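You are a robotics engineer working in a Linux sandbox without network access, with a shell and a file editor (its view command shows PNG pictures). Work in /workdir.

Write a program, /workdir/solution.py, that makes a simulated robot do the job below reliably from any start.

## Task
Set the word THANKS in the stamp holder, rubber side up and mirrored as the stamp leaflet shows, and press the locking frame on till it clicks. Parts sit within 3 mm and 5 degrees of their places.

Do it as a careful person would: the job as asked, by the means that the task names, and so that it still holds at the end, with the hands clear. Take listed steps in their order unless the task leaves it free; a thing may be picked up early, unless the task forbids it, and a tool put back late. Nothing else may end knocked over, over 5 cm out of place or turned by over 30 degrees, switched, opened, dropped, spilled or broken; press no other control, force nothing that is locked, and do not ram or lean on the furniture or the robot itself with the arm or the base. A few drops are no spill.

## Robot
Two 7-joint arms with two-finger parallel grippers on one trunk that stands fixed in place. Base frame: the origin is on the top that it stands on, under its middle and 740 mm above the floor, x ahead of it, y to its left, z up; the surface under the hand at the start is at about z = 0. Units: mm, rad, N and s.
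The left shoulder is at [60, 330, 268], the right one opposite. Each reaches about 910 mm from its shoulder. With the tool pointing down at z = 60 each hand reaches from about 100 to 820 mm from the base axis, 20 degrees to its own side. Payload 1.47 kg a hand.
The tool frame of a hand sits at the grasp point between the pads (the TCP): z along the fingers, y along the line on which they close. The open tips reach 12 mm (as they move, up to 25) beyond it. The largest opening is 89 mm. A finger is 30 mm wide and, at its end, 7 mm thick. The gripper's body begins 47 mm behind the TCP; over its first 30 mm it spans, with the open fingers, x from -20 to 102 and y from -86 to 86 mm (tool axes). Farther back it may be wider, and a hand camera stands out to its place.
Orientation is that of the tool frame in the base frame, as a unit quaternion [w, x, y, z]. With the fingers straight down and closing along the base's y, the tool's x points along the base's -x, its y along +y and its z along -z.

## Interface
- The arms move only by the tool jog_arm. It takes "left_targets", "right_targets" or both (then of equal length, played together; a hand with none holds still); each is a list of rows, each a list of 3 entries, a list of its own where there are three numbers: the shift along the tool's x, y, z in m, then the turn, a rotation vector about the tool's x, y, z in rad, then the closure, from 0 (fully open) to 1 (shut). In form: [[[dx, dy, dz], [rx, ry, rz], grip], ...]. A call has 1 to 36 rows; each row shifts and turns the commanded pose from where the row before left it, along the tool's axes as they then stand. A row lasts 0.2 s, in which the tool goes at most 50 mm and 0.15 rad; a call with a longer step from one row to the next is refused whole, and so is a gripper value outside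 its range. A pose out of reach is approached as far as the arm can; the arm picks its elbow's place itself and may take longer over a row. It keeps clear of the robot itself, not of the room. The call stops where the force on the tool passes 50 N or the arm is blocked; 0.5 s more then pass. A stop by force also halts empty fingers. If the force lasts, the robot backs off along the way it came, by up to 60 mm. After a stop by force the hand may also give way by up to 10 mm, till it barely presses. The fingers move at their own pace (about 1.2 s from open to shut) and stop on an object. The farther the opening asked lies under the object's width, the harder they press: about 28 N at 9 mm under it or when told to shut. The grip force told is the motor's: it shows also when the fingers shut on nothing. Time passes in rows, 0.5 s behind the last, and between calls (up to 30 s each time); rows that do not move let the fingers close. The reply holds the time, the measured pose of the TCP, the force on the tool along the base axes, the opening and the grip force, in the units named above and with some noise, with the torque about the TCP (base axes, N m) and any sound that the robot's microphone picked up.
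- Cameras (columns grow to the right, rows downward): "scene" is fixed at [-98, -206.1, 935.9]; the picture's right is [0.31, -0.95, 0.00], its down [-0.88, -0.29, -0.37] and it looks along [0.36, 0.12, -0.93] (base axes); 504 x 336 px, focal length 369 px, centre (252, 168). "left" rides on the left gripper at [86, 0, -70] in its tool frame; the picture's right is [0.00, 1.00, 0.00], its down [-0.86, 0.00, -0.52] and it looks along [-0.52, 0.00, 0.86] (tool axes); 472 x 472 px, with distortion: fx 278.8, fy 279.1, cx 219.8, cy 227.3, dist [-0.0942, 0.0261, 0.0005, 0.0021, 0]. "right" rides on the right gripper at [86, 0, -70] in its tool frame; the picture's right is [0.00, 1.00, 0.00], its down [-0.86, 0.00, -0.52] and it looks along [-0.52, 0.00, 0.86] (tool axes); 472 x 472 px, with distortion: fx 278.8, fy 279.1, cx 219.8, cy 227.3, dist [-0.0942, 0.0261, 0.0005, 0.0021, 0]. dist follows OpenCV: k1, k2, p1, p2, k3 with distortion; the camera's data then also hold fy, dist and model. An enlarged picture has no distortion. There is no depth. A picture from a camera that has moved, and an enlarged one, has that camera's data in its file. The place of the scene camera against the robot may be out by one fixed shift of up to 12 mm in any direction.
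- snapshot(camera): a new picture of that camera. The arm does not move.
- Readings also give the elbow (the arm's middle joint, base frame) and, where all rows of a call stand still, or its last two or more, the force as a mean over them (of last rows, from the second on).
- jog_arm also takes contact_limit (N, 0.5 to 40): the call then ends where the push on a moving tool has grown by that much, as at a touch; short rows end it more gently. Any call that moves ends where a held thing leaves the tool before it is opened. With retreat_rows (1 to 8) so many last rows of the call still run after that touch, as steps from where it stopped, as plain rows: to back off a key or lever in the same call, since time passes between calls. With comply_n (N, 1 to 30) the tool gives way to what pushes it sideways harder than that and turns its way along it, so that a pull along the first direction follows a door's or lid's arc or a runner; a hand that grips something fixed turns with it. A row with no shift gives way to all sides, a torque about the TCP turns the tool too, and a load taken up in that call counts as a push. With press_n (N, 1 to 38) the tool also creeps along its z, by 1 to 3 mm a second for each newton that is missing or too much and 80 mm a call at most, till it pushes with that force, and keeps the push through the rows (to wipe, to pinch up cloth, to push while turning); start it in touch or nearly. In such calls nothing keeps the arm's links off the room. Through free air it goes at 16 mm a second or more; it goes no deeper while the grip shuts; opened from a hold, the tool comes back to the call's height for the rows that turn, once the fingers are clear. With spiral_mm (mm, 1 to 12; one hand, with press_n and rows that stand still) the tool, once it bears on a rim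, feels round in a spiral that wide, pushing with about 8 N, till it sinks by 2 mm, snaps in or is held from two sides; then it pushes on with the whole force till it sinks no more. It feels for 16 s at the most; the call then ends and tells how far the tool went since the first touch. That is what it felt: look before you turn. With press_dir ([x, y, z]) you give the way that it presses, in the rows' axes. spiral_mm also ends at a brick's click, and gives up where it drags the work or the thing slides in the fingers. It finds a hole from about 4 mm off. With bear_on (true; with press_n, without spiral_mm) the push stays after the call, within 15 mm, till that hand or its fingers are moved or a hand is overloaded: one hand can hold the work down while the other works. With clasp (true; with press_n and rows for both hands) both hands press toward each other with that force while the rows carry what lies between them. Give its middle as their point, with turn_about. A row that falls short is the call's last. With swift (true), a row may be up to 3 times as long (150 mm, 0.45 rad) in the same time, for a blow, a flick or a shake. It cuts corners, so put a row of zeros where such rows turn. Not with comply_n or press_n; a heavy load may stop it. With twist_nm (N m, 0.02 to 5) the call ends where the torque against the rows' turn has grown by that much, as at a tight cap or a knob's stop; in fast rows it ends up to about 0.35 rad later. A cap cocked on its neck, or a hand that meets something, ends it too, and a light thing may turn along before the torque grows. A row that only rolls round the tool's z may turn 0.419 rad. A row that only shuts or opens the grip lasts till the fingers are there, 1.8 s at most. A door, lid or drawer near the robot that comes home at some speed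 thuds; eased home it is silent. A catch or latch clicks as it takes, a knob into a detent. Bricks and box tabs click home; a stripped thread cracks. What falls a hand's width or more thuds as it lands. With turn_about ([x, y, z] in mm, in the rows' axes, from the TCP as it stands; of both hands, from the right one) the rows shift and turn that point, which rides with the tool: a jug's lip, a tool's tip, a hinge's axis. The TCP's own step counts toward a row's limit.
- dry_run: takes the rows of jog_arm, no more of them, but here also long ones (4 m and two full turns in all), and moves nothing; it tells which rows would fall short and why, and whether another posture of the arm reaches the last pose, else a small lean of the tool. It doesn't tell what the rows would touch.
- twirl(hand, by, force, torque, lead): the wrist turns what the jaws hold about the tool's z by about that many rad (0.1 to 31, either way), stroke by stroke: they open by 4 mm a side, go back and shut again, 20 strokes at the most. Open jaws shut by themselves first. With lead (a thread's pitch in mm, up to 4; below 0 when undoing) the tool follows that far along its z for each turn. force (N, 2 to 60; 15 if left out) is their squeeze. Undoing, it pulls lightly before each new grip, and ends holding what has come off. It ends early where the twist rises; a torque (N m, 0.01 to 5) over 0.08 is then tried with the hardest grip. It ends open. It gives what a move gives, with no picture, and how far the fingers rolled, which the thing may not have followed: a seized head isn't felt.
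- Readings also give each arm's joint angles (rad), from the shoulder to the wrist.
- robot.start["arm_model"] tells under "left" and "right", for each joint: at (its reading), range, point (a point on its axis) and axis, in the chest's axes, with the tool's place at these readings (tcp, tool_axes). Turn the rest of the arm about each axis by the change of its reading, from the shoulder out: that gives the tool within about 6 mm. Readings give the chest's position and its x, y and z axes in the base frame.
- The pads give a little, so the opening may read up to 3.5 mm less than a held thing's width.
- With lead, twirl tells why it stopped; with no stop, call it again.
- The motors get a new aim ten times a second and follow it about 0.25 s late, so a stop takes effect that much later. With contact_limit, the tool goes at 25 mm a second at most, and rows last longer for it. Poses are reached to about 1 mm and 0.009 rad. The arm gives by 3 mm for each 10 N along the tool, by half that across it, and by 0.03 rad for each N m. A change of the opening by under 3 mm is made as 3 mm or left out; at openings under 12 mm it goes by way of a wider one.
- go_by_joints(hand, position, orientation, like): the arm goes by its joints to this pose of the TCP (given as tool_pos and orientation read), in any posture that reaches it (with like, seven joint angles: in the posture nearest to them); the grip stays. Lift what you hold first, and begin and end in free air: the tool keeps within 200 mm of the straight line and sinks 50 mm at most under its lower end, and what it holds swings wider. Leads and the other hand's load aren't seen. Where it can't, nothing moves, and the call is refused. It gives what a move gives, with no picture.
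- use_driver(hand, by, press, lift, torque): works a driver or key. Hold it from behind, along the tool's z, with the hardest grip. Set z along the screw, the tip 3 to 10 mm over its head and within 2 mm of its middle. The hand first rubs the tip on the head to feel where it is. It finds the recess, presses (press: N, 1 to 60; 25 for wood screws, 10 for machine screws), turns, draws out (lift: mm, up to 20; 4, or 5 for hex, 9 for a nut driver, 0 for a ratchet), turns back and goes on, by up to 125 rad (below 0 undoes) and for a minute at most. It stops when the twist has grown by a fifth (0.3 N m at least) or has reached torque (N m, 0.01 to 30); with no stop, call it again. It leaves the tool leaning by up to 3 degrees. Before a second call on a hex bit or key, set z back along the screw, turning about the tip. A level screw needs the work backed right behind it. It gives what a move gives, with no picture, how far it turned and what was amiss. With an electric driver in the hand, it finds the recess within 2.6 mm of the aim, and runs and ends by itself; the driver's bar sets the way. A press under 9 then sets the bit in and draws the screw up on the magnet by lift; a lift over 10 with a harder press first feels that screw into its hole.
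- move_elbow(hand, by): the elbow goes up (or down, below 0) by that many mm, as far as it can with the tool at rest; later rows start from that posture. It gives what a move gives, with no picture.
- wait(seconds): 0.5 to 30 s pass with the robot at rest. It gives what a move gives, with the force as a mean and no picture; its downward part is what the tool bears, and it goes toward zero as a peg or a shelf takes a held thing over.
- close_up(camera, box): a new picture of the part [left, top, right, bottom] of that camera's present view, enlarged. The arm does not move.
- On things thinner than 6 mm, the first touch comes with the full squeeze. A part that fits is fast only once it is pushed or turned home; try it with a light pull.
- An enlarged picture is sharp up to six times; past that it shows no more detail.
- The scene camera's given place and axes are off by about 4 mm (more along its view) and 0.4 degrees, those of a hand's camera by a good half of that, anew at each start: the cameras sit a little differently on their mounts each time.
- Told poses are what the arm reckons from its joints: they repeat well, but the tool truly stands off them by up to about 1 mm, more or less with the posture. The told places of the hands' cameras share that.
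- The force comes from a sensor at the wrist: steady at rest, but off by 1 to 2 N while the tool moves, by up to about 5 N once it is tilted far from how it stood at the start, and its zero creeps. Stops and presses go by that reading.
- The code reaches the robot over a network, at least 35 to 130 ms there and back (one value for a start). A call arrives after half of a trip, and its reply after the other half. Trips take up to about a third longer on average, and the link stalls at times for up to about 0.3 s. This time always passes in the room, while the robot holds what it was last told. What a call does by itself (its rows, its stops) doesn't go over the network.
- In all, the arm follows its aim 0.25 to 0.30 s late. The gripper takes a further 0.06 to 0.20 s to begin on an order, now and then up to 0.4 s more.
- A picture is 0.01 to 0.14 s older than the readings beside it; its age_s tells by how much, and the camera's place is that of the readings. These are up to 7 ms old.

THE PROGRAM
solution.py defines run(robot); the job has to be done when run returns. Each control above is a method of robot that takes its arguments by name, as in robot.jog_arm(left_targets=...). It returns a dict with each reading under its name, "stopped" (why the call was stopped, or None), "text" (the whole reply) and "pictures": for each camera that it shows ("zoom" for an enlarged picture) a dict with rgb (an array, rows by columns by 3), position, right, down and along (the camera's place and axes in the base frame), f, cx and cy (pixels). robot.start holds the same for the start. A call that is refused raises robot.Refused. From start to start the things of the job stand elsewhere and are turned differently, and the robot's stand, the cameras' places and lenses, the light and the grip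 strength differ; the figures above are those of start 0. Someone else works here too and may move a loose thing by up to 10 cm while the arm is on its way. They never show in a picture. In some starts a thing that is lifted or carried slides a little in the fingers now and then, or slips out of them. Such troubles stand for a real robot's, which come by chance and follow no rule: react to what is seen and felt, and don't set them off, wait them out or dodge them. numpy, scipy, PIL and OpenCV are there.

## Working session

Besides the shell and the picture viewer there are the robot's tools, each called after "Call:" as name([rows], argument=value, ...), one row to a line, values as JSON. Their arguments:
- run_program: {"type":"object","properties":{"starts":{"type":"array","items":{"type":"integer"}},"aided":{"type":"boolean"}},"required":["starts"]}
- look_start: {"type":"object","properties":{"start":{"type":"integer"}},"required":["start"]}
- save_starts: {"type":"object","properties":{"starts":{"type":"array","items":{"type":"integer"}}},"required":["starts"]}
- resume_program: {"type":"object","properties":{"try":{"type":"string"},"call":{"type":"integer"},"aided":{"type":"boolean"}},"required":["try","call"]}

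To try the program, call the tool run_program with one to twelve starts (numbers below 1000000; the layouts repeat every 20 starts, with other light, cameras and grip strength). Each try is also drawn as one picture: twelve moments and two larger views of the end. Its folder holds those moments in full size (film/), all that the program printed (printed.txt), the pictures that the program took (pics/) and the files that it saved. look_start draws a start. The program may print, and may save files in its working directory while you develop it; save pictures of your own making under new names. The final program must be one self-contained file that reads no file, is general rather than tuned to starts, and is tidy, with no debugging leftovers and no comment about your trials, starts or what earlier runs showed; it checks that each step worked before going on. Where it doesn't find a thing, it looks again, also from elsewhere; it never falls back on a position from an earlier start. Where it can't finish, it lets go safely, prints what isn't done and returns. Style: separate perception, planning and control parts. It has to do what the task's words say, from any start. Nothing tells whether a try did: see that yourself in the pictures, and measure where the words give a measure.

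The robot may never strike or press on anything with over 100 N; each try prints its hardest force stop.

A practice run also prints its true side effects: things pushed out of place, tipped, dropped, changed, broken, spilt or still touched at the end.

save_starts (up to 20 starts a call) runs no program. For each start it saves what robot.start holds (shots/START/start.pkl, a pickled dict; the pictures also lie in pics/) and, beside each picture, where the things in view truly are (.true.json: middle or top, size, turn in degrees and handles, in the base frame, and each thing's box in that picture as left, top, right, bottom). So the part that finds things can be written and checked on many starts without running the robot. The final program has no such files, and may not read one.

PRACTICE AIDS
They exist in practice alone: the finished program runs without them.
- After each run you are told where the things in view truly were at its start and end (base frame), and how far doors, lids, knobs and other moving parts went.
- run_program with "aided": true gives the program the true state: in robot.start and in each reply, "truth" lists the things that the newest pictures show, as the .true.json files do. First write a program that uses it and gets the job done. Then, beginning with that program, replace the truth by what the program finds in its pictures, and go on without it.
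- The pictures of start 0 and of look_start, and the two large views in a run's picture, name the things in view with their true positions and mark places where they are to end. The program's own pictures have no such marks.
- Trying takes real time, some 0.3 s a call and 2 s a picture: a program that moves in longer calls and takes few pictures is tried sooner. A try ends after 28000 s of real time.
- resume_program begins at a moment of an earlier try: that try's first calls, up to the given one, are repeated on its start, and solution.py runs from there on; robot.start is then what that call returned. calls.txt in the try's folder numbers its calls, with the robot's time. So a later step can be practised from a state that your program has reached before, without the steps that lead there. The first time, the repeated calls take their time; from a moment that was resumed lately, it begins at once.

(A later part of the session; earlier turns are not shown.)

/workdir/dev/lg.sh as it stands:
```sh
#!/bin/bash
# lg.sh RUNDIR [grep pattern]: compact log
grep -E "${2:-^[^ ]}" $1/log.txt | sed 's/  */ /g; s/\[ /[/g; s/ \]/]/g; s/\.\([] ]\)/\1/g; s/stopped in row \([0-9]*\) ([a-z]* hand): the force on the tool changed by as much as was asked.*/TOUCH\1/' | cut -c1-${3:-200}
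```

```bash
cd /workdir/dev; ./lg.sh ../runs/020_start14 "^(S |MIS|no route|survey|calib|mount| swing| decl)" 150
```

```text
no route right [293.94 67.53 127.45] [0.82 -0.44 -0 2 0.17 1.6 -2.37]
calib [207.49 47.05 10.31] 1.00
calib [206.26 50.2 10.02] 1.00
calib [209.59 51.98 9.93] 1.00
mount [1.65 -1.91 -0.54] [-0.02 0.06 0.01] [208.77 49.33 9.85]
survey {'T': array([86., 232., 10]), 'H': array([307., -75., 28]), 'A': array([152., -125., 28]), 'N': array([194., 201., 28]), 'K': array([152., -28.
S [208.77 49.5] [208.17 50.01] [0.38 0.47 0.5] [1.06 -0.08 0.26] [0.06 -0.07] 0.00
S [208.8 49.46] [208.54 50.23] [0.48 0.37 -0.2] [0.87 -0.25 -0.59] [0.32 0.05] 0.00
S [208.77 49.48] [208.54 50.02] [-0.72 -0.83 0.1] [-0.35 -1.24 -0.11] [-0.27 0.18] 0.00
S [208.69 49.42] [208.48 50.33] [1.08 1.47 0.1] [1.45 0.67 -0.32] [0.65 0.47] 0.00
S [208.83 49.46] [208.15 49.98] [-0.32 -1.03 -0.1] [0.43 -1.54 -0.27] [-0.35 -0.63] 0.00
S [208.59 49.53] [208.21 50.17] [-0.62 -0.43 0] [-0.18 -1.05 -0.3] [-0.31 0.02] 0.00
S [208.76 49.54] [208.34 50.22] [-1.52 0.77 0.2] [-1.05 0.08 -0.23] [-1.16 -0.11] 0.00
S [208.73 49.57] [208.33 50.1] [-0.52 -0.83 -0.1] [-0.07 -1.34 -0.61] [-0.62 -0.37] 0.00
S [208.8 49.46] [208.4 50.25] [0.48 0.17 -0.1] [1.05 -0.51 -0.53] [-0.27 -0.16] 0.00
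S [208.84 49.52] [208.52 50.24] [-0.42 0.27 -0.1] [0.06 -0.28 -0.26] [0.21 0.52] 0.00
S [208.71 49.55] [208.45 50.16] [-0.22 0.37 0] [0.14 -0.17 -0.33] [-0.06 0.68] 0.00
S [208.77 49.48] [208.34 50.03] [-0.22 0.57 0.2] [0.19 -0 -0.02] [-0.33 0.18] 0.00
S [208.86 49.47] [208.57 49.96] [1.08 0.37 0.1] [1.46 -0.12 0.02] [0.45 0.05] 0.00
S [208.66 49.39] [208.26 49.9] [-0.22 -0.73 -0.2] [0.2 -1.18 -0.24] [-0.37 -0.46] 0.00
S [208.52 49.52] [208.38 50.11] [-0.02 0.37 0] [0.11 -0.17 -0.35] [-0.23 0.11] 0.00
S [208.88 49.56] [208.4 50.27] [-1.12 -0.53 -0.1] [-0.55 -1.23 -0.36] [-0.5 -0.1] 0.00
S [208.72 49.69] [208.45 50.16] [0.08 0.17 -0.3] [0.47 -0.31 -0.7] [-0.08 0.27] 0.00
S [208.59 49.86] [208.44 50.03] [0.08 0.27 -0.2] [0.3 0.09 -0.52] [0.11 0.18] 0.00
S [208.72 49.78] [208.42 50.13] [-0.02 0.07 1.1] [0.43 -0.25 0.55] [-0.33 -0.06] 0.00
S [208.84 49.5] [208.49 50.01] [0.08 0.27 -0.3] [0.62 -0.12 -0.36] [0.39 0.75] 0.00
S [208.84 49.54] [208.44 50.16] [-1.02 1.47 -0.3] [-0.45 0.97 -0.46] [-0.63 0.76] 0.00
S [208.97 49.66] [208.54 49.82] [0.98 -0.13 0] [1.62 -0.36 -0.48] [0.67 0.39] 0.00
S [208.85 49.38] [208.63 49.87] [-0.02 0.07 -0.2] [0.42 -0.48 -0.26] [0.13 -0.16] 0.00
S [208.6 49.58] [208.34 49.98] [0.88 1.27 0.2] [1.38 0.82 0.04] [0.73 0.98] 0.00
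no route right [188.42 234.4 321.33] [1.11 -0.29 0.05 1.97 0.01 1.47 -0.41]
```

```bash
cd /workdir; ls; ls dev dev/src; wc -l dev/src/*.py; cat dev/build.sh; cat dev/exp.sh; cat dev/lg.sh
```

```text
dev
pics
runs
shots
solution.py
start0
dev:
a.png
b.png
base0.py
build.sh
col.py
col2.py
col3.py
data.py
dims.py
e1.py
exp.sh
fix.pkl
letters.pkl
lg.sh
m0.png
m1.png
mont.py
o1.txt
o2.txt
ov.py
sol.py
src
t2.py
t3.py
t4.py
t5.py
t_find.py
t_held.py
t_held2.py
t_held2_lib.py
t_held3.py
t_hover.py
t_peg.py
t_plan.py
t_route.py

dev/src:
p1_base.py
p2_fit.py
p3_find.py
p4_scene.py
p5_plan.py
p6_control.py
p7_job.py
p9_dev.py
  305 dev/src/p1_base.py
  178 dev/src/p2_fit.py
  249 dev/src/p3_find.py
   45 dev/src/p4_scene.py
  393 dev/src/p5_plan.py
  157 dev/src/p6_control.py
  453 dev/src/p7_job.py
   26 dev/src/p9_dev.py
 1806 total
#!/bin/bash
# build.sh: dev build -> sol.py and ../solution.py ; build.sh final: strip DEV lines
cd /workdir/dev; cat src/p*.py > sol.py
if [ "$1" = final ]; then grep -v '# DEV$' sol.py > ../solution.py; else cp sol.py ../solution.py; fi
#!/bin/bash
cd /workdir/dev; ./build.sh; cat $1 >> ../solution.py
#!/bin/bash
# lg.sh RUNDIR [grep pattern]: compact log
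grep -E "${2:-^[^ ]}" $1/log.txt | sed 's/  */ /g; s/\[ /[/g; s/ \]/]/g; s/\.\([] ]\)/\1/g; s/stopped in row \([0-9]*\) ([a-z]* hand): the force on the tool changed by as much as was asked.*/TOUCH\1/' | cut -c1-${3:-200}
```

```bash
cd /workdir; cat dev/src/p1_base.py dev/src/p2_fit.py
```

```text
"""Set THANKS in the stamp holder, mirrored as the leaflet shows, and click the locking frame on.

Parts of the program: geometry, the kit, perception, planning, control, the job.
Lengths are in mm, angles in rad, poses are 4 x 4 matrices in the base frame.
"""
import collections
import functools
import heapq
import itertools
import math
from dataclasses import dataclass, field

import cv2
import numpy as np
from scipy.optimize import least_squares
from scipy.spatial.transform import Rotation

# ======================================================================================
# Geometry
# ======================================================================================

X, Y, Z = np.eye(3)
DEG = np.pi / 180


def turn(vector):
    """The rotation matrix of a rotation vector."""
    x, y, z = map(float, vector)
    angle = math.sqrt(x * x + y * y + z * z) + 1e-12
    a, b = math.sin(angle) / angle, 2 * (math.sin(angle / 2) / angle) ** 2
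    return np.array([[1 - b * (y * y + z * z), b * x * y - a * z, b * x * z + a * y],
                     [b * x * y + a * z, 1 - b * (x * x + z * z), b * y * z - a * x],
                     [b * x * z - a * y, b * y * z + a * x, 1 - b * (x * x + y * y)]])


def turn_vector(matrix):
    return Rotation.from_matrix(matrix[:3, :3]).as_rotvec()


def pose(axes=None, at=(0, 0, 0)):
    result = np.eye(4)
    if axes is not None:
        result[:3, :3] = axes
    result[:3, 3] = at
    return result


def level_pose(x, y, z, yaw):
    return pose(turn(Z * yaw), (x, y, z))


def shifted(start, shift):
    return pose(start[:3, :3], start[:3, 3] + shift)


def inverse(a):
    return pose(a[:3, :3].T, -a[:3, :3].T @ a[:3, 3])


def apply(a, points):
    return np.asarray(points, float) @ a[:3, :3].T + a[:3, 3]


def unit(vector):
    return vector / (np.linalg.norm(vector, axis=-1, keepdims=True) + 1e-12)


def wrap(angle):
    return (angle + np.pi) % (2 * np.pi) - np.pi


def heading(vector):
    return float(np.arctan2(vector[1], vector[0]))


def angle_between(a, b):
    return float(np.arccos(np.clip(unit(a) @ unit(b), -1, 1)))


def blend(a, b, share):
    return pose(a[:3, :3] @ turn(share * turn_vector(inverse(a) @ b)), a[:3, 3] + share * (b[:3, 3] - a[:3, 3]))


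def gap(a, b):
    """Distance and angle between two poses."""
    return np.linalg.norm(a[:3, 3] - b[:3, 3]), np.linalg.norm(turn_vector(inverse(a) @ b))


class Box:
    """A cuboid, given by two corners in a frame of its own."""

    def __init__(self, low, high, frame=None):
        low, high = np.array(low, float), np.array(high, float)
        self.half = np.abs(high - low) / 2
        self.pose = (np.eye(4) if frame is None else frame) @ pose(at=(low + high) / 2)

    def placed(self, frame, grown=0.0):
        return Box(-self.half - grown, self.half + grown, frame @ self.pose)

    def distance(self, points):
        excess = np.abs(apply(inverse(self.pose), points)) - self.half
        return np.linalg.norm(np.maximum(excess, 0), axis=-1) + np.minimum(excess.max(-1), 0)

    def hides(self, points, eye):
        """Whether the box lies between the eye and each point."""
        local = inverse(self.pose)
        start = apply(local, points)
        way = apply(local, eye) - start
        way[np.abs(way) < 1e-9] = 1e-9
        a, b = (-self.half - start) / way, (self.half - start) / way
        enter, leave = np.minimum(a, b).max(-1), np.maximum(a, b).min(-1)
        return (enter < leave) & (leave > 0) & (enter < 1)

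    def corners(self):
        return apply(self.pose, np.array(list(itertools.product((-1, 1), repeat=3))) * self.half)

    def skin(self, step):
        """Points on the surface, at most a step apart."""
        ticks = [np.linspace(-h, h, int(np.ceil(2 * h / step)) + 1) for h in self.half]
        grid = np.stack(np.meshgrid(*ticks), -1).reshape(-1, 3)
        return apply(self.pose, grid[(np.abs(grid) > self.half - 1e-6).any(1)])


class Shape:
    """A solid as boxes, and as the edges that a camera sees of it.

    Each edge point has a direction and the normals of the two faces that meet in it. It shows when
    the number of these faces that look at the eye lies in its range. With light_top, the first
    face is lighter than what lies beyond the edge.
    """

    RIDGE, OUTLINE, GROOVE = (1, 2), (1, 1), (2, 2)

    def __init__(self, step, light_top=False):
        self.step, self.light_top = step, light_top
        self.boxes = []
        self.table = np.zeros((0, 14))

    def line(self, start, end, face_a, face_b, shows):
        start, end = np.array(start, float), np.array(end, float)
        count = max(2, int(round(np.linalg.norm(end - start) / self.step)))
        points = start + np.outer((np.arange(count) + 0.5) / count, end - start)
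        rest = np.r_[unit(end - start), face_a, face_b, shows]
        self.table = np.vstack([self.table, np.hstack([points, np.tile(rest, (count, 1))])])

    def ring(self, half, z, radius, face, shows, middle=(0, 0), sides=(X, -X, Y, -Y), outward=1):
        """The straight parts of a level rectangle with rounded corners."""
        half = np.r_[half, 0]
        for side in sides:
            along = np.cross(Z, side)
            centre = np.r_[middle, z] + side * half
            reach = along * (np.abs(along) @ half - radius - 0.3)
            self.line(centre - reach, centre + reach, face, outward * side, shows)

    def uprights(self, half, low, high, radius, middle=(0, 0)):
        """The outlines of the four rounded upright corners of a prism."""
        for angle in (np.arange(12) + 0.5) * np.pi / 6:
            out, before, after = (turn(Z * (angle + d)) @ X for d in (0, -np.pi / 12, np.pi / 12))
            foot = np.r_[middle, 0] + np.sign(out) * (np.r_[half, 0] - radius) * (1, 1, 0) + radius * out
            self.line(foot + Z * (low + 0.5), foot + Z * (high - 0.5), before, after, self.OUTLINE)

    def block(self, half, low, high, middle=(0, 0)):
        self.boxes.append(Box(np.r_[np.subtract(middle, half), low], np.r_[np.add(middle, half), high]))

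    def edges_seen(self, eye):
        """Points, directions and outward directions of the edges that show from an eye in the shape's frame."""
        points = self.table[:, :3]
        view = eye - points
        facing = sum(np.einsum('ij,ij->i', self.table[:, k:k + 3], view) > 0 for k in (6, 9))
        rows = self.table[(facing >= self.table[:, 12]) & (facing <= self.table[:, 13])]
        for box in self.boxes:
            rows = rows[~box.placed(np.eye(4), -0.45).hides(rows[:, :3], eye)]
        return rows[:, :3], rows[:, 3:6], rows[:, 9:12]

    def solids(self, at, grown=0.0):
        return [box.placed(at, grown) for box in self.boxes]


# ======================================================================================
# The kit
# ======================================================================================
# Each part's frame lies in the middle of its underside, z up. A peg's letter has its top
# toward +y. The holder's x runs along the row toward the word's first letter.

WORD = 'THANKS'
BOARD_HALF, MAT_TOP, RAIL_WIDTH, RAIL_TOP = (220.0, 115.0), 10.0, 12.5, 28.0
PEG_FOOT, PEG_BODY, PEG_PAD, PEG_LETTER = (10.0, 12.0), (10.0, 9.0), (8.8, 7.8), (6.0, 6.6)
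PEG_SHOULDER, PEG_BODY_TOP, PEG_PAD_TOP, PEG_HEIGHT = 11.6, 33.0, 34.2, 35.6
HOLDER_HALF, HOLDER_HEIGHT = (83.8, 23.0), 22.0
POCKET_HALF, POCKET_PITCH, POCKET_DEPTH = (10.3, 12.3), 23.1, 12.0
FRAME_HALF, FRAME_WINDOW = (88.0, 23.0), (68.3, 9.5)
FRAME_TAB, FRAME_HEIGHT = 10.0, 16.0
LEAFLET_HALF_WIDTH, LEAFLET_DEPTH, LEAFLET_HEIGHT, LEAFLET_LEAN = 210.0, 195.0, 265.0, 28 * DEG

MAT_COLOUR, WOOD_COLOUR, POCKET_COLOUR = (87, 105, 96), (165, 132, 93), (80, 63, 44)
PAPER_COLOUR, TABLE_COLOUR = (195, 195, 195), (167, 155, 134)
# Each peg's paint: its hue, the leeway in hue, and the saturations between which a pixel comes to count.
PAINTS = {'T': (4, 22, 0.18, 0.30), 'H': (83, 12, 0.55, 0.75), 'A': (177, 18, 0.30, 0.42),
          'N': (-116, 20, 0.35, 0.50), 'K': (61, 12, 0.66, 0.80), 'S': (-62, 24, 0.25, 0.38)}

STROKE_WIDTH = 2.35
_S_HALF = [(-3.9, 3.9), (-2.2, 5.2), (0, 5.5), (2.4, 5.1), (3.8, 3.9), (4.1, 2.6), (3.0, 1.0), (0, 0)]
STROKES = {
    'T': [[(-5, 5.5), (5, 5.5)], [(0, 5.5), (0, -5.5)]],
    'H': [[(-4.5, -5.5), (-4.5, 5.5)], [(4.5, -5.5), (4.5, 5.5)], [(-4.5, 0), (4.5, 0)]],
    'A': [[(-5, -5.5), (0, 5.5), (5, -5.5)], [(-3.5, -2.4), (3.5, -2.4)]],
    'N': [[(-4.5, 5.5), (-4.5, -5.5), (4.5, 5.5), (4.5, -5.5)]],
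    'K': [[(4, -5.5), (4, 5.5)], [(4, -0.8), (-4.5, 5.5)], [(1.2, 1.1), (-4.7, -5.5)]],
    'S': [_S_HALF, [(-x, -y) for x, y in _S_HALF]],
}
SAME_UPSIDE_DOWN = 'HNS'


def pocket_x(index):
    return (2.5 - index) * POCKET_PITCH


def seat(letter):
    """A letter's place in the holder's frame."""
    return pose(at=(pocket_x(WORD.index(letter)), 0, HOLDER_HEIGHT - POCKET_DEPTH))


def make_peg():
    shape = Shape(1.0)
    shape.block(PEG_FOOT, 0, PEG_SHOULDER)
    shape.block(PEG_BODY, PEG_SHOULDER, PEG_BODY_TOP)
    shape.block(PEG_PAD, PEG_BODY_TOP, PEG_PAD_TOP)
    shape.block(PEG_LETTER, PEG_PAD_TOP, PEG_HEIGHT)
    shape.ring(PEG_FOOT, 0, 1.2, -Z, Shape.RIDGE)
    shape.ring(PEG_FOOT, PEG_SHOULDER, 1.2, Z, Shape.RIDGE, sides=(Y, -Y))
    shape.ring(PEG_BODY, PEG_SHOULDER, 1.2, Z, Shape.GROOVE, sides=(Y, -Y))
    shape.ring(PEG_BODY, PEG_BODY_TOP, 1.2, Z, Shape.RIDGE)
    shape.ring(PEG_PAD, PEG_BODY_TOP, 1.0, Z, Shape.GROOVE)
    shape.ring(PEG_PAD, PEG_PAD_TOP, 1.0, Z, Shape.RIDGE)
    shape.uprights(PEG_FOOT, 0, PEG_SHOULDER, 1.2)
    shape.uprights(PEG_BODY, PEG_SHOULDER, PEG_BODY_TOP, 1.2)
    return shape


def make_holder():
    shape = Shape(2.0, light_top=True)
    shape.block(HOLDER_HALF, 0, HOLDER_HEIGHT)
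    shape.ring(HOLDER_HALF, HOLDER_HEIGHT, 3.0, Z, Shape.RIDGE)
    for index in range(len(WORD)):
        shape.ring(POCKET_HALF, HOLDER_HEIGHT, 0.5, Z, Shape.RIDGE, (pocket_x(index), 0), outward=-1)
    return shape


def make_row():
    """The heads of the pegs when all are seated, in the holder's frame."""
    shape, floor = Shape(1.5), HOLDER_HEIGHT - POCKET_DEPTH
    for index in range(len(WORD)):
        middle = (pocket_x(index), 0)
        shape.block(PEG_BODY, HOLDER_HEIGHT, floor + PEG_BODY_TOP, middle)
        shape.block(PEG_PAD, floor + PEG_BODY_TOP, floor + PEG_PAD_TOP, middle)
        shape.ring(PEG_BODY, floor + PEG_BODY_TOP, 1.2, Z, Shape.RIDGE, middle)
        shape.ring(PEG_PAD, floor + PEG_BODY_TOP, 1.0, Z, Shape.GROOVE, middle)
        shape.ring(PEG_PAD, floor + PEG_PAD_TOP, 1.0, Z, Shape.OUTLINE, middle)
    return shape


def make_frame():
    shape = Shape(2.0, light_top=True)
    rail = (FRAME_HALF[1] - FRAME_WINDOW[1]) / 2
    end = (FRAME_HALF[0] - FRAME_WINDOW[0]) / 2
    for sign in (-1, 1):
        shape.block((FRAME_HALF[0], rail), FRAME_TAB, FRAME_HEIGHT, (0, sign * (FRAME_HALF[1] - rail)))
        shape.block((end, FRAME_HALF[1]), FRAME_TAB, FRAME_HEIGHT, (sign * (FRAME_HALF[0] - end), 0))
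        shape.block((1.8, 13), 0, FRAME_TAB, (sign * (FRAME_HALF[0] - 1.8), 0))
    shape.ring(FRAME_HALF, FRAME_HEIGHT, 3.0, Z, Shape.RIDGE)
    shape.ring(FRAME_HALF, FRAME_TAB, 3.0, -Z, Shape.OUTLINE)
    shape.ring(FRAME_WINDOW, FRAME_HEIGHT, 0.5, Z, Shape.RIDGE, outward=-1)
    shape.ring(FRAME_WINDOW, FRAME_TAB, 0.5, -Z, Shape.OUTLINE, outward=-1)
    return shape


def make_board():
    shape = Shape(5.0)
    shape.block(BOARD_HALF, 0, MAT_TOP)
    mat_half = (BOARD_HALF[0] - RAIL_WIDTH, BOARD_HALF[1])
    shape.ring(mat_half, MAT_TOP, 0, Z, Shape.RIDGE, sides=(Y, -Y))
    shape.ring(mat_half, MAT_TOP, 0, Z, Shape.GROOVE, sides=(X, -X), outward=-1)
    for sign in (-1, 1):
        half, middle = (RAIL_WIDTH / 2, BOARD_HALF[1]), (sign * (BOARD_HALF[0] - RAIL_WIDTH / 2), 0)
        shape.block(half, MAT_TOP, RAIL_TOP, middle)
        shape.ring(half, RAIL_TOP, 0, Z, Shape.RIDGE, middle, sides=(X, -X))
    return shape


def make_leaflet():
    """The leaflet on its stand; its frame lies in the middle of its lower edge, y away from the robot."""
    shape = Shape(5.0)
    half = LEAFLET_HALF_WIDTH + 80  # its ends are found only roughly
    for top in np.linspace(0, LEAFLET_HEIGHT, 19)[1:]:
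        front = (top - LEAFLET_HEIGHT / 18) * np.tan(LEAFLET_LEAN)
        shape.boxes.append(Box((-half, front, 0), (half, LEAFLET_DEPTH, top)))
    return shape


PEG, HOLDER, ROW, FRAME = make_peg(), make_holder(), make_row(), make_frame()
BOARD, LEAFLET = make_board(), make_leaflet()
PEG_MIDDLE = np.array([0, 0, PEG_HEIGHT / 2])
PEG_CORNERS = np.vstack([box.corners() for box in PEG.boxes])
FRAME_SEAT = pose(at=(0, 0, HOLDER_HEIGHT - FRAME_TAB))
HALF_TURN = pose(turn(Z * np.pi))


# ======================================================================================
# Perception
# ======================================================================================

class View:
    """An undistorted picture with the pose of its camera."""

    def __init__(self, picture, mount_fix=np.eye(4), balance=np.ones(3), blockers=()):
        axes = np.stack([picture['right'], picture['down'], picture['along']], 1)
        self.told = pose(Rotation.from_matrix(axes).as_matrix(), picture['position'])
        self.pose = self.told @ mount_fix
        self.f = float(picture['f'])
        self.centre = np.array([picture['cx'], picture['cy']], float) - 0.5
        self.rgb = np.asarray(picture['rgb'], np.float32) * np.float32(balance)
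        self.smooth = cv2.GaussianBlur(self.rgb, (0, 0), 1.1)
        self.size = np.array(self.rgb.shape[1::-1])
        self.blockers = list(blockers)

    @property
    def eye(self):
        return self.pose[:3, 3]

    def project(self, points):
        local = apply(inverse(self.pose), points)
        return self.centre + self.f * local[..., :2] / np.maximum(local[..., 2:], 1e-3)

    def scale(self, point):
        """Pixels per mm at a point."""
        return self.f / max(apply(inverse(self.pose), point)[2], 1.0)

    def rays(self, pixels):
        flat = (np.asarray(pixels, float) - self.centre) / self.f
        return np.concatenate([flat, np.ones_like(flat[..., :1])], -1) @ self.pose[:3, :3].T

    def on_level(self, pixels, z):
        rays = self.rays(pixels)
        return self.eye + rays * (z - self.eye[2]) / np.minimum(rays[..., 2:], -1e-3)

    def flattened(self, image, frame, reach, step):
        """An image of this view redrawn on a frame's xy plane, so many steps to each side of its origin."""
        corners = np.array([(0, 0), (2, 0), (2, 2), (0, 2)]) * reach
        pixels = self.project(apply(frame, np.c_[(corners - reach) * step, np.zeros(4)]))
        warp = cv2.getPerspectiveTransform(np.float32(pixels), np.float32(corners))
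        return cv2.warpPerspective(image, warp, tuple((2 * reach + 1).tolist()), borderMode=cv2.BORDER_REPLICATE)

    def shows(self, points, margin=3, blockers=()):
        pixels = self.project(points)
        seen = ((pixels >= margin) & (pixels <= self.size - 1 - margin)).all(-1)
        for box in [*self.blockers, *blockers]:
            seen &= ~box.hides(points, self.eye)
        return seen


def sample(image, pixels):
    """Values of an image at an array of positions with two leading axes."""
    pixels = np.asarray(pixels, np.float32)
    return cv2.remap(image, pixels[..., 0], pixels[..., 1], cv2.INTER_LINEAR, borderMode=cv2.BORDER_REPLICATE)


@dataclass
class Matches:
    """Edge points of a shape, and the edges of a picture that they were matched with."""
    points: np.ndarray
    normals: np.ndarray
    targets: np.ndarray
    strength: np.ndarray

    def misses(self, view, at):
        return np.einsum('ij,ij->i', view.project(apply(at, self.points)) - self.targets, self.normals)


def match_edges(view, shape, at, reach, blockers=()):
    """For each visible edge point, the best edge of the picture within a reach (mm) across it."""
    edges = shape.edges_seen(apply(inverse(at), view.eye))
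    seen = view.shows(apply(at, edges[0]), blockers=blockers)
    points, directions, outward = (part[seen] for part in edges)
    if len(points) < 4:
        return Matches(points[:0], np.zeros((0, 2)), np.zeros((0, 2)), np.zeros(0))
    pixels = view.project(apply(at, points))
    along = unit(view.project(apply(at, points + 0.2 * directions)) - pixels)
    normals = along[:, ::-1] * (1, -1)
    away = view.project(apply(at, points + 0.2 * outward)) - pixels
    normals *= np.where(np.einsum('ij,ij->i', normals, away) < 0, -1, 1)[:, None]
    span = max(2.0, reach * view.scale(apply(at, points.mean(0))))
    steps = np.arange(-int(span) - 3, int(span) + 4)
    across = pixels[:, None] + steps[None, :, None] * normals[:, None]
    profile = sum(sample(view.smooth, across + side * along[:, None]) for side in (-2, 0, 2)) / 3
    change = (profile[:, 2:] - profile[:, :-2]) / 2
    slope = np.linalg.norm(change, axis=-1)
    if shape.light_top:
        slope *= np.where(change[..., 0] > 0, 0.2, 1)
    before, here, after = slope[:, :-2], slope[:, 1:-1], slope[:, 2:]
    steps = steps[2:-2]
    rating = np.where((here >= before) & (here > after), here, 0) * np.exp(-0.5 * (steps / (0.7 * span)) ** 2)
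    rows, best = np.arange(len(points)), rating.argmax(1)
    a, b, c = before[rows, best], here[rows, best], after[rows, best]
    offset = steps[best] + np.clip(0.5 * (a - c) / np.minimum(a - 2 * b + c, -1e-6), -0.5, 0.5)
    strength = np.where(rating[rows, best] > 0, b, 0)
    return Matches(points, normals, pixels + offset[:, None] * normals, strength)


@dataclass
class Fit:
    """A fitted pose, the share of the visible edge that the pictures confirm, and the fit's looseness."""
    pose: np.ndarray
    support: float
    count: int
    spread: np.ndarray = field(default_factory=lambda: np.full(6, np.inf))


ON_LEVEL = (20, 20, 0.01, 1e-4, 1e-4, 0.5)
EDGE_FAINT, EDGE_CLEAR = 1.5, 5.0


def edge_weight(strength):
    return np.clip((strength - EDGE_FAINT) / (EDGE_CLEAR - EDGE_FAINT), 0, 1)


def fit_pose(views, shape, start, freedom=ON_LEVEL, reaches=(2.5, 1.5, 0.8, 0.5), axes=np.eye(3), blockers=(),
             expected=None):
    """Move a shape till its edges lie on those of the views.

    freedom tells how far it may shift along and turn about the given axes from the expected pose.
    """
    middle = shape.table[:, :3].mean(0)
    expected = start if expected is None else expected
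    stiffness = np.diag(1 / np.square(freedom))
    at, spread = start.copy(), np.full(6, np.inf)
    for reach in reaches:
        found = [(view, match_edges(view, shape, at, reach, blockers)) for view in views]
        found = [(view, m) for view, m in found if len(m.points)]
        if not found:
            return Fit(start, 0.0, 0)
        for _ in range(4):
            pivot = apply(at, middle)
            drift = np.r_[axes.T @ (pivot - apply(expected, middle)),
                          axes.T @ turn_vector(at[:3, :3] @ expected[:3, :3].T)]
            normal, pull = stiffness.copy(), -stiffness @ drift
            for view, m in found:
                world = apply(at, m.points)
                local = apply(inverse(view.pose), world)
                lens = np.c_[m.normals, -np.einsum('ij,ij->i', m.normals, local[:, :2]) / local[:, 2]]
                slope = (lens * view.f / local[:, 2:]) @ view.pose[:3, :3].T
                jacobian = np.c_[slope @ axes, np.cross(world - pivot, slope) @ axes]
                miss = m.misses(view, at)
                tolerance = max(0.6, 0.25 * reach * view.scale(pivot))
                weight = edge_weight(m.strength) / (1 + (miss / tolerance) ** 2) ** 2 / (2 * tolerance) ** 2
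                normal += jacobian.T @ (jacobian * weight[:, None])
                pull -= jacobian.T @ (miss * weight)
            step = np.linalg.solve(normal, pull)
            at = pose(turn(axes @ step[3:]), pivot + axes @ step[:3]) @ pose(at=-pivot) @ at
        spread = np.sqrt(np.diag(np.linalg.inv(normal)))
    agree = np.concatenate([edge_weight(m.strength) * (np.abs(m.misses(view, at)) < max(1.0, 0.2 * view.scale(pivot)))
                            for view, m in found])
    return Fit(at, float(agree.mean()), len(agree), spread)


def solve_mount(views, fits):
    """The error of a hand camera's told pose, and the holder's pose, from views of it from several sides."""
    found = [match_edges(view, HOLDER, fit.pose, 0.6) for view, fit in zip(views, fits)]
    mean = np.mean([fit.pose[:3, 3] for fit in fits], axis=0)
    yaw = heading(fits[0].pose[:3, 0])
    prior = np.r_[[4.0] * 3, [0.006] * 3, 1e3, 1e3, 1.0, 1.0, np.tile([0.3] * 3 + [0.0015] * 3, len(views))]

    def unpack(v):
        return pose(turn(v[3:6]), v[:3]), level_pose(mean[0] + v[6], mean[1] + v[7], MAT_TOP + v[8], yaw + v[9])

    def residuals(v):
        fix, holder = unpack(v)
        parts = [v / prior]
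        for view, m, slack in zip(views, found, v[10:].reshape(-1, 6)):
            seen_at = view.pose @ inverse(view.told @ fix) @ holder @ pose(turn(slack[3:]), slack[:3])
            parts.append(np.arcsinh(m.misses(view, seen_at) / 0.5) * edge_weight(m.strength) * 0.3)
        return np.concatenate(parts)

    return unpack(least_squares(residuals, np.zeros(len(prior)), x_scale=np.minimum(prior, 1)).x)
```

```bash
cd /workdir; cat dev/src/p3_find.py dev/src/p4_scene.py
```

```text
def tones(rgb):
    """Lightness and two colour differences, in which a colour cast is a mere offset."""
    red, green, blue = np.moveaxis(np.log(np.asarray(rgb, np.float32) + 6), -1, 0)
    return np.stack([0.15 * (red + green + blue), red - green, (red + green - 2 * blue) * 0.577], -1)


class Pattern:
    """What something flat looks like from above, drawn in its own frame."""

    def __init__(self, half, step, colour):
        self.step = step
        self.half = np.round(np.divide(half, step)).astype(int)
        self.fine = np.full((*(8 * (2 * self.half[::-1] + 1)), 3), colour, np.uint8)

    def spot(self, point):
        return tuple(np.round(8 * (np.divide(point, self.step) + self.half + 0.5) - 0.5).astype(int).tolist())

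    def patch(self, half, colour, middle=(0, 0)):
        cv2.rectangle(self.fine, self.spot(np.subtract(middle, half)), self.spot(np.add(middle, half)), colour, -1)
        return self

    def strokes(self, lines, width, colour):
        for line in lines:
            cv2.polylines(self.fine, [np.array([self.spot(p) for p in line])], False, colour, round(8 * width / self.step))
        return self

    def search(self, view, centre, radius, yaws, look=tones):
        """The best match for each yaw on the level of the centre, as (score, pose), the best first."""
        drawn = look(cv2.GaussianBlur(cv2.resize(self.fine, None, fx=1 / 8, fy=1 / 8, interpolation=cv2.INTER_AREA),
                                      (0, 0), 0.6))
        image = look(cv2.GaussianBlur(view.rgb, (0, 0), max(0.5, 0.5 * self.step * view.scale(centre))))
        margin = int(radius / self.step)
        reach = self.half + margin
        results = []
        for yaw in yaws:
            frame = level_pose(*centre, yaw)
            scores = cv2.matchTemplate(view.flattened(image, frame, reach, self.step), drawn, cv2.TM_CCOEFF_NORMED)
            _, score, _, spot = cv2.minMaxLoc(np.nan_to_num(scores))
            results.append((score, frame @ pose(at=(*((np.array(spot) - margin) * self.step), 0))))
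        return sorted(results, key=lambda result: -result[0])


def make_patterns():
    mat_half = (BOARD_HALF[0] - RAIL_WIDTH, BOARD_HALF[1])
    holder = Pattern(np.add(HOLDER_HALF, 9), 2, MAT_COLOUR).patch(HOLDER_HALF, WOOD_COLOUR)
    for index in range(len(WORD)):
        holder.patch(POCKET_HALF, POCKET_COLOUR, (pocket_x(index), 0))
    patterns = {
        BOARD: Pattern(np.add(mat_half, 16), 4, TABLE_COLOUR).patch(mat_half, MAT_COLOUR),
        HOLDER: holder,
        FRAME: Pattern(np.add(FRAME_HALF, 9), 2, MAT_COLOUR).patch(FRAME_HALF, PAPER_COLOUR)
        .patch(FRAME_WINDOW, MAT_COLOUR),
        LEAFLET: Pattern((LEAFLET_HALF_WIDTH + 30, 18), 3, TABLE_COLOUR)
        .patch((LEAFLET_HALF_WIDTH, 20), PAPER_COLOUR, (0, 20)),
    }
    for letter, lines in STROKES.items():
        patterns[letter] = (Pattern(PEG_BODY, 0.5, (100,) * 3).patch(PEG_PAD, PAPER_COLOUR)
                            .strokes(lines, STROKE_WIDTH, (55,) * 3))
    return patterns


PATTERNS = make_patterns()


def find_board(view, centre):
    """The board's pose, with its y pointing away from the robot."""
    score, at = PATTERNS[BOARD].search(view, (*centre, MAT_TOP), 260, np.arange(-126, -53, 3) * DEG)[0]
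    if score < 0.3:
        return None
    return fit_pose([view], BOARD, shifted(at, -Z * MAT_TOP), reaches=(8, 5, 3)).pose


def white_balance(view, board):
    """The gains that give the mat its own colour."""
    grid = np.stack(np.meshgrid(np.arange(-190, 191, 8), np.arange(-100, 101, 8), [MAT_TOP]), -1).reshape(-1, 3)
    points = apply(board, grid)
    return MAT_COLOUR / np.median(sample(view.smooth, view.project(points[view.shows(points)])[None])[0], axis=0)


def find_leaflet(view, board):
    yaws = heading(board[:3, 0]) + np.arange(-20, 21) * DEG
    centre = apply(board, (0, BOARD_HALF[1] + 90, 0))
    matches = PATTERNS[LEAFLET].search(view, centre, 190, yaws, look=lambda rgb: tones(rgb)[..., 1:] @ np.float32([-1, 1]))
    return matches[0][1] if matches[0][0] > 0.4 else None


def find_bar(view, shape, centre, radius):
    """The holder's or the frame's pose on the mat, from a view of the whole of it."""
    height = HOLDER_HEIGHT if shape is HOLDER else FRAME_HEIGHT
    score, at = PATTERNS[shape].search(view, (*centre[:2], MAT_TOP + height), radius, np.arange(-180, 0, 4) * DEG)[0]
    return fit_pose([view], shape, shifted(at, -Z * height), reaches=(5, 3, 2, 1.2)) if score > 0.45 else None


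def paint_map(view, letter, slack=1.0):
    """How much each pixel looks like the paint of a letter's peg, from 0 to 1."""
    hue, leeway, pale, full = PAINTS[letter]
    _, a, b = np.moveaxis(tones(view.smooth), -1, 0)
    off = np.abs(wrap(np.arctan2(b, a) - hue * DEG)) / (slack * leeway * DEG)
    bright = np.clip((view.smooth.max(-1) - 20) / 15, 0, 1)
    return np.clip(3 - 3 * off, 0, 1) * np.clip((np.hypot(a, b) - pale) / (full - pale), 0, 1) * bright


def paint_spots(view, letter, level, allowed, count=3):
    """Places on a level where a view shows a peg's paint, as (amount, point), the likeliest first."""
    size = 9 * view.scale(view.on_level(view.size / 2, level))
    amount = cv2.GaussianBlur(paint_map(view, letter).astype(np.float32), (0, 0), size)
    peaks = np.argwhere((amount >= cv2.dilate(amount, np.ones((int(2 * size) | 1,) * 2))) & (amount > 0.015))
    points = view.on_level(peaks[:, ::-1], level)
    keep = view.shows(points, 0) & allowed(points)
    return sorted(zip(amount[tuple(peaks.T)][keep], points[keep]), key=lambda spot: -spot[0])[:count]


def outline_map(view, at, shrink):
    """The painted part of a peg as a view would show it, in a picture shrunk by a factor."""
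    image = np.zeros(view.size[::-1] // shrink, np.uint8)
    foot, body, pad, _ = PEG.solids(at)
    shows_pad = apply(inverse(at), view.eye)[2] > PEG_PAD_TOP
    for box, value in [(foot, 1), (body, 1)] + [(pad, 0)] * int(shows_pad):
        corners = np.round(16 * ((view.project(box.corners()) + 0.5) / shrink - 0.5)).astype(np.int32)
        cv2.fillConvexPoly(image, cv2.convexHull(corners), value, shift=4)
    return image


def resting(axes, point, level):
    """A peg turned in a given way that rests on a level, with its middle over a point."""
    at = pose(axes, np.r_[point[:2], 0] - axes @ PEG_MIDDLE)
    return shifted(at, Z * (level - lowest_of(at)))


def lowest_of(peg):
    return apply(peg, PEG_CORNERS)[:, 2].min()


def middle_of(peg):
    return apply(peg, PEG_MIDDLE)


def stands(peg):
    return peg[2, 2] > np.cos(12 * DEG)


UPRIGHT, ON_SIDE, ON_HEAD = np.eye(3), turn(Y * np.pi / 2), turn(X * np.pi)
ON_SHOULDER = turn(X * (np.pi / 2 + np.arctan((PEG_FOOT[1] - PEG_BODY[1]) / (PEG_BODY_TOP - PEG_SHOULDER))))


def grey(rgb):
    return np.float32(rgb).min(-1)


def standing_guesses(view, letter, near, levels):
    """Poses of a standing peg whose letter matches the view, as (score, pose)."""
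    yaws = np.arange(0, 180 if letter in SAME_UPSIDE_DOWN else 360, 8) * DEG
    guesses = []
    for level in levels:
        centre = view.on_level(view.project(near + Z * 10), level + PEG_PAD_TOP + 0.7)
        score, at = PATTERNS[letter].search(view, centre, 26, yaws, look=grey)[0]
        guesses.append((score, shifted(at, -Z * (PEG_PAD_TOP + 0.7))))
    return guesses


def paint_blob(view, letter, near, shrink):
    """The pixels of a peg near a point: those more like its paint than like anything around it."""
    def small(image):
        return cv2.resize(image, tuple(view.size // shrink), interpolation=cv2.INTER_AREA)

    paint, colour = small(paint_map(view, letter)), tones(small(view.smooth))[..., 1:]
    pixels = np.stack(np.meshgrid(*(np.arange(n) for n in view.size // shrink)), -1) * shrink
    offset = (pixels - view.project(near)) / view.scale(near)
    away, sector = np.linalg.norm(offset, axis=-1), np.round(np.arctan2(offset[..., 1], offset[..., 0]) * 1.5)
    seed, rim = (paint > 0.5) & (away < 28), (paint < 0.1) & (away > 28) & (away < 42)
    if seed.sum() < 20 or not rim.any():
        return None
    around = [np.median(colour[rim & (sector == k)], axis=0) for k in np.unique(sector[rim])]
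    unlike_around = np.linalg.norm(colour[..., None, :] - around, axis=-1).min(-1)
    alike = np.linalg.norm(colour - np.median(colour[seed], axis=0), axis=-1) < 1.3 * unlike_around
    alike |= small(paint_map(view, letter, slack=2.2)) > 0.8
    labels = cv2.connectedComponents(cv2.morphologyEx(np.uint8(alike), cv2.MORPH_OPEN, np.ones((3, 3))))[1]
    votes = np.bincount(labels[seed], minlength=2)[1:]
    return labels == 1 + votes.argmax() if votes.any() else None


def fallen_guesses(view, letter, near, levels):
    """Poses of a fallen peg whose outline matches the paint in the view, as (score, pose)."""
    shrink = max(1, int(view.scale(near) / 1.5))
    blob = paint_blob(view, letter, near, shrink)
    if blob is None:
        return []

    def centre_of(mask):
        return (np.argwhere(mask).mean(0)[::-1] + 0.5) * shrink - 0.5 if mask.any() else view.centre

    guesses = []
    for level, rest in itertools.product(levels, (ON_SIDE, ON_SHOULDER, ON_HEAD)):
        middle = view.on_level(centre_of(blob), middle_of(resting(rest, near, level))[2])
        options = []
        for yaw in np.arange(0, 360, 10) * DEG:
            at = resting(turn(Z * yaw) @ rest, middle, level)
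            at = shifted(at, middle - view.on_level(centre_of(outline_map(view, at, shrink)), middle[2]))
            outline = outline_map(view, at, shrink) > 0
            options.append(((outline & blob).sum() / (outline | blob).sum(), yaw, at))
        options.sort(key=lambda option: -option[0])
        reverse = next(option for option in options if abs(wrap(option[1] - options[0][1])) > 60 * DEG)
        guesses += [(option[0], option[2]) for option in (options[0], reverse)]
    return guesses


def find_peg(view, letter, near, scene):
    """The best fit of a letter's peg, standing or fallen, near a point; None if there is none."""
    levels = scene.levels_near(near)
    blockers = scene.blockers(without=[letter])
    standing = [guess for guess in standing_guesses(view, letter, near, levels) if guess[0] > 0.6]
    fallen = [] if standing else [guess for guess in fallen_guesses(view, letter, near, levels) if guess[0] > 0.5]
    best, best_rating = None, 0.0
    for score, at in standing + fallen:
        fit = fit_pose([view], PEG, at, reaches=(1.5, 0.8, 0.5) if standing else (3, 2, 1.2, 0.6), blockers=blockers)
        rating = fit.support + score - 0.02 * min(scene.misfit(fit.pose), 15)
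        if fit.support > 0.35 and rating > best_rating:
            best, best_rating = fit, rating
    return best


def find_held(views, shape, tool, part_in_tool, blockers=()):
    """The fit of a part between the fingers, which may have slid along them or swung about their line."""
    def slid(along_x, along_z, swing, across=0.0):
        return tool @ pose(turn(Y * swing), (along_x, across, 20 + along_z)) @ pose(at=(0, 0, -20)) @ part_in_tool

    def promise(at):
        matches = match_edges(views[0], shape, at, 0.8, blockers)
        return np.minimum(matches.strength, 2 * EDGE_CLEAR).sum() / (len(matches.points) + 20)

    def fitted(at):
        return fit_pose(views, shape, at, (3, 0.7, 3, 0.01, 0.1, 0.01), (0.9, 0.6, 0.4, 0.3), tool[:3, :3], blockers)

    def rating(fit):
        distance, angle = gap(fit.pose, tool @ part_in_tool)
        return fit.support * fit.count / (fit.count + 10) - 0.01 * min(distance + 20 * angle, 6)

    nudges = [(0, 0, 0), (0, 0, 0, 0.6), (0, 0, 0, -0.6), (0.6, 0.5, 0), (-0.6, -0.5, 0), (0, 0, 0.04), (0, 0, -0.04)]
    fits = [fitted(slid(*nudge)) for nudge in nudges]
    if max(fit.support for fit in fits) < 0.93:
        slides = itertools.product(np.arange(-6, 7, 1.5), np.arange(-3, 10, 1.5), (0, -0.1, 0.1, -0.25, 0.25, -0.45, 0.45))
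        fits += [fitted(at) for at in sorted((slid(*slide) for slide in slides), key=promise, reverse=True)[:16]]
    for _ in range(2):
        best = max(fits, key=rating).pose
        fits += [fitted(best @ inverse(tool @ part_in_tool) @ slid(*nudge)) for nudge in nudges[1:]]
    best = max(fits, key=rating)
    return best if best.support > 0.5 else None


class Scene:
    """What is known of the things on the table. A thing without a pose has to be looked for."""

    def __init__(self):
        self.board = self.leaflet = self.holder = self.frame = None
        self.loose = {}
        self.seated = set()

    def pegs(self):
        seated = {letter: self.holder @ seat(letter) for letter in self.seated if self.holder is not None}
        return {**self.loose, **seated}

    def parts(self, without=()):
        """Shapes and poses of the known things; those left out are named by their letter or their shape."""
        named = [(shape, shape, at) for shape, at in
                 ((BOARD, self.board), (LEAFLET, self.leaflet), (HOLDER, self.holder), (FRAME, self.frame))]
        named += [(letter, PEG, at) for letter, at in self.pegs().items()]
        return [(shape, at) for name, shape, at in named if at is not None and name not in without]

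    def solids(self, without=()):
        return [box for shape, at in self.parts(without) for box in shape.solids(at)]

    def blockers(self, without=()):
        """Boxes that hide edges from a camera, but not those of a thing that stands on them."""
        return [box for shape, at in self.parts([*without, LEAFLET])
                for box in shape.solids(at, 1.0 if shape is PEG else -0.5)]

    def levels_under(self, points):
        """The height of what lies under each point."""
        levels = np.zeros(len(points))
        for box in self.solids(without=[*WORD, LEAFLET]):
            inside = box.distance(np.c_[points[:, :2], np.full(len(points), box.pose[2, 3])]) < 0
            levels[inside] = np.maximum(levels[inside], box.pose[2, 3] + box.half[2])
        return levels

    def levels_near(self, point):
        """The heights on which a peg seen at about this point may rest."""
        around = point + 10 * np.array([(x, y, 0) for x in range(-2, 3) for y in range(-2, 3)])
        return sorted(set(np.round(self.levels_under(around))))

    def misfit(self, peg):
        """How far a peg's pose is from resting on what lies under it."""
        return abs(lowest_of(peg) - self.levels_under(middle_of(peg)[None])[0])
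```

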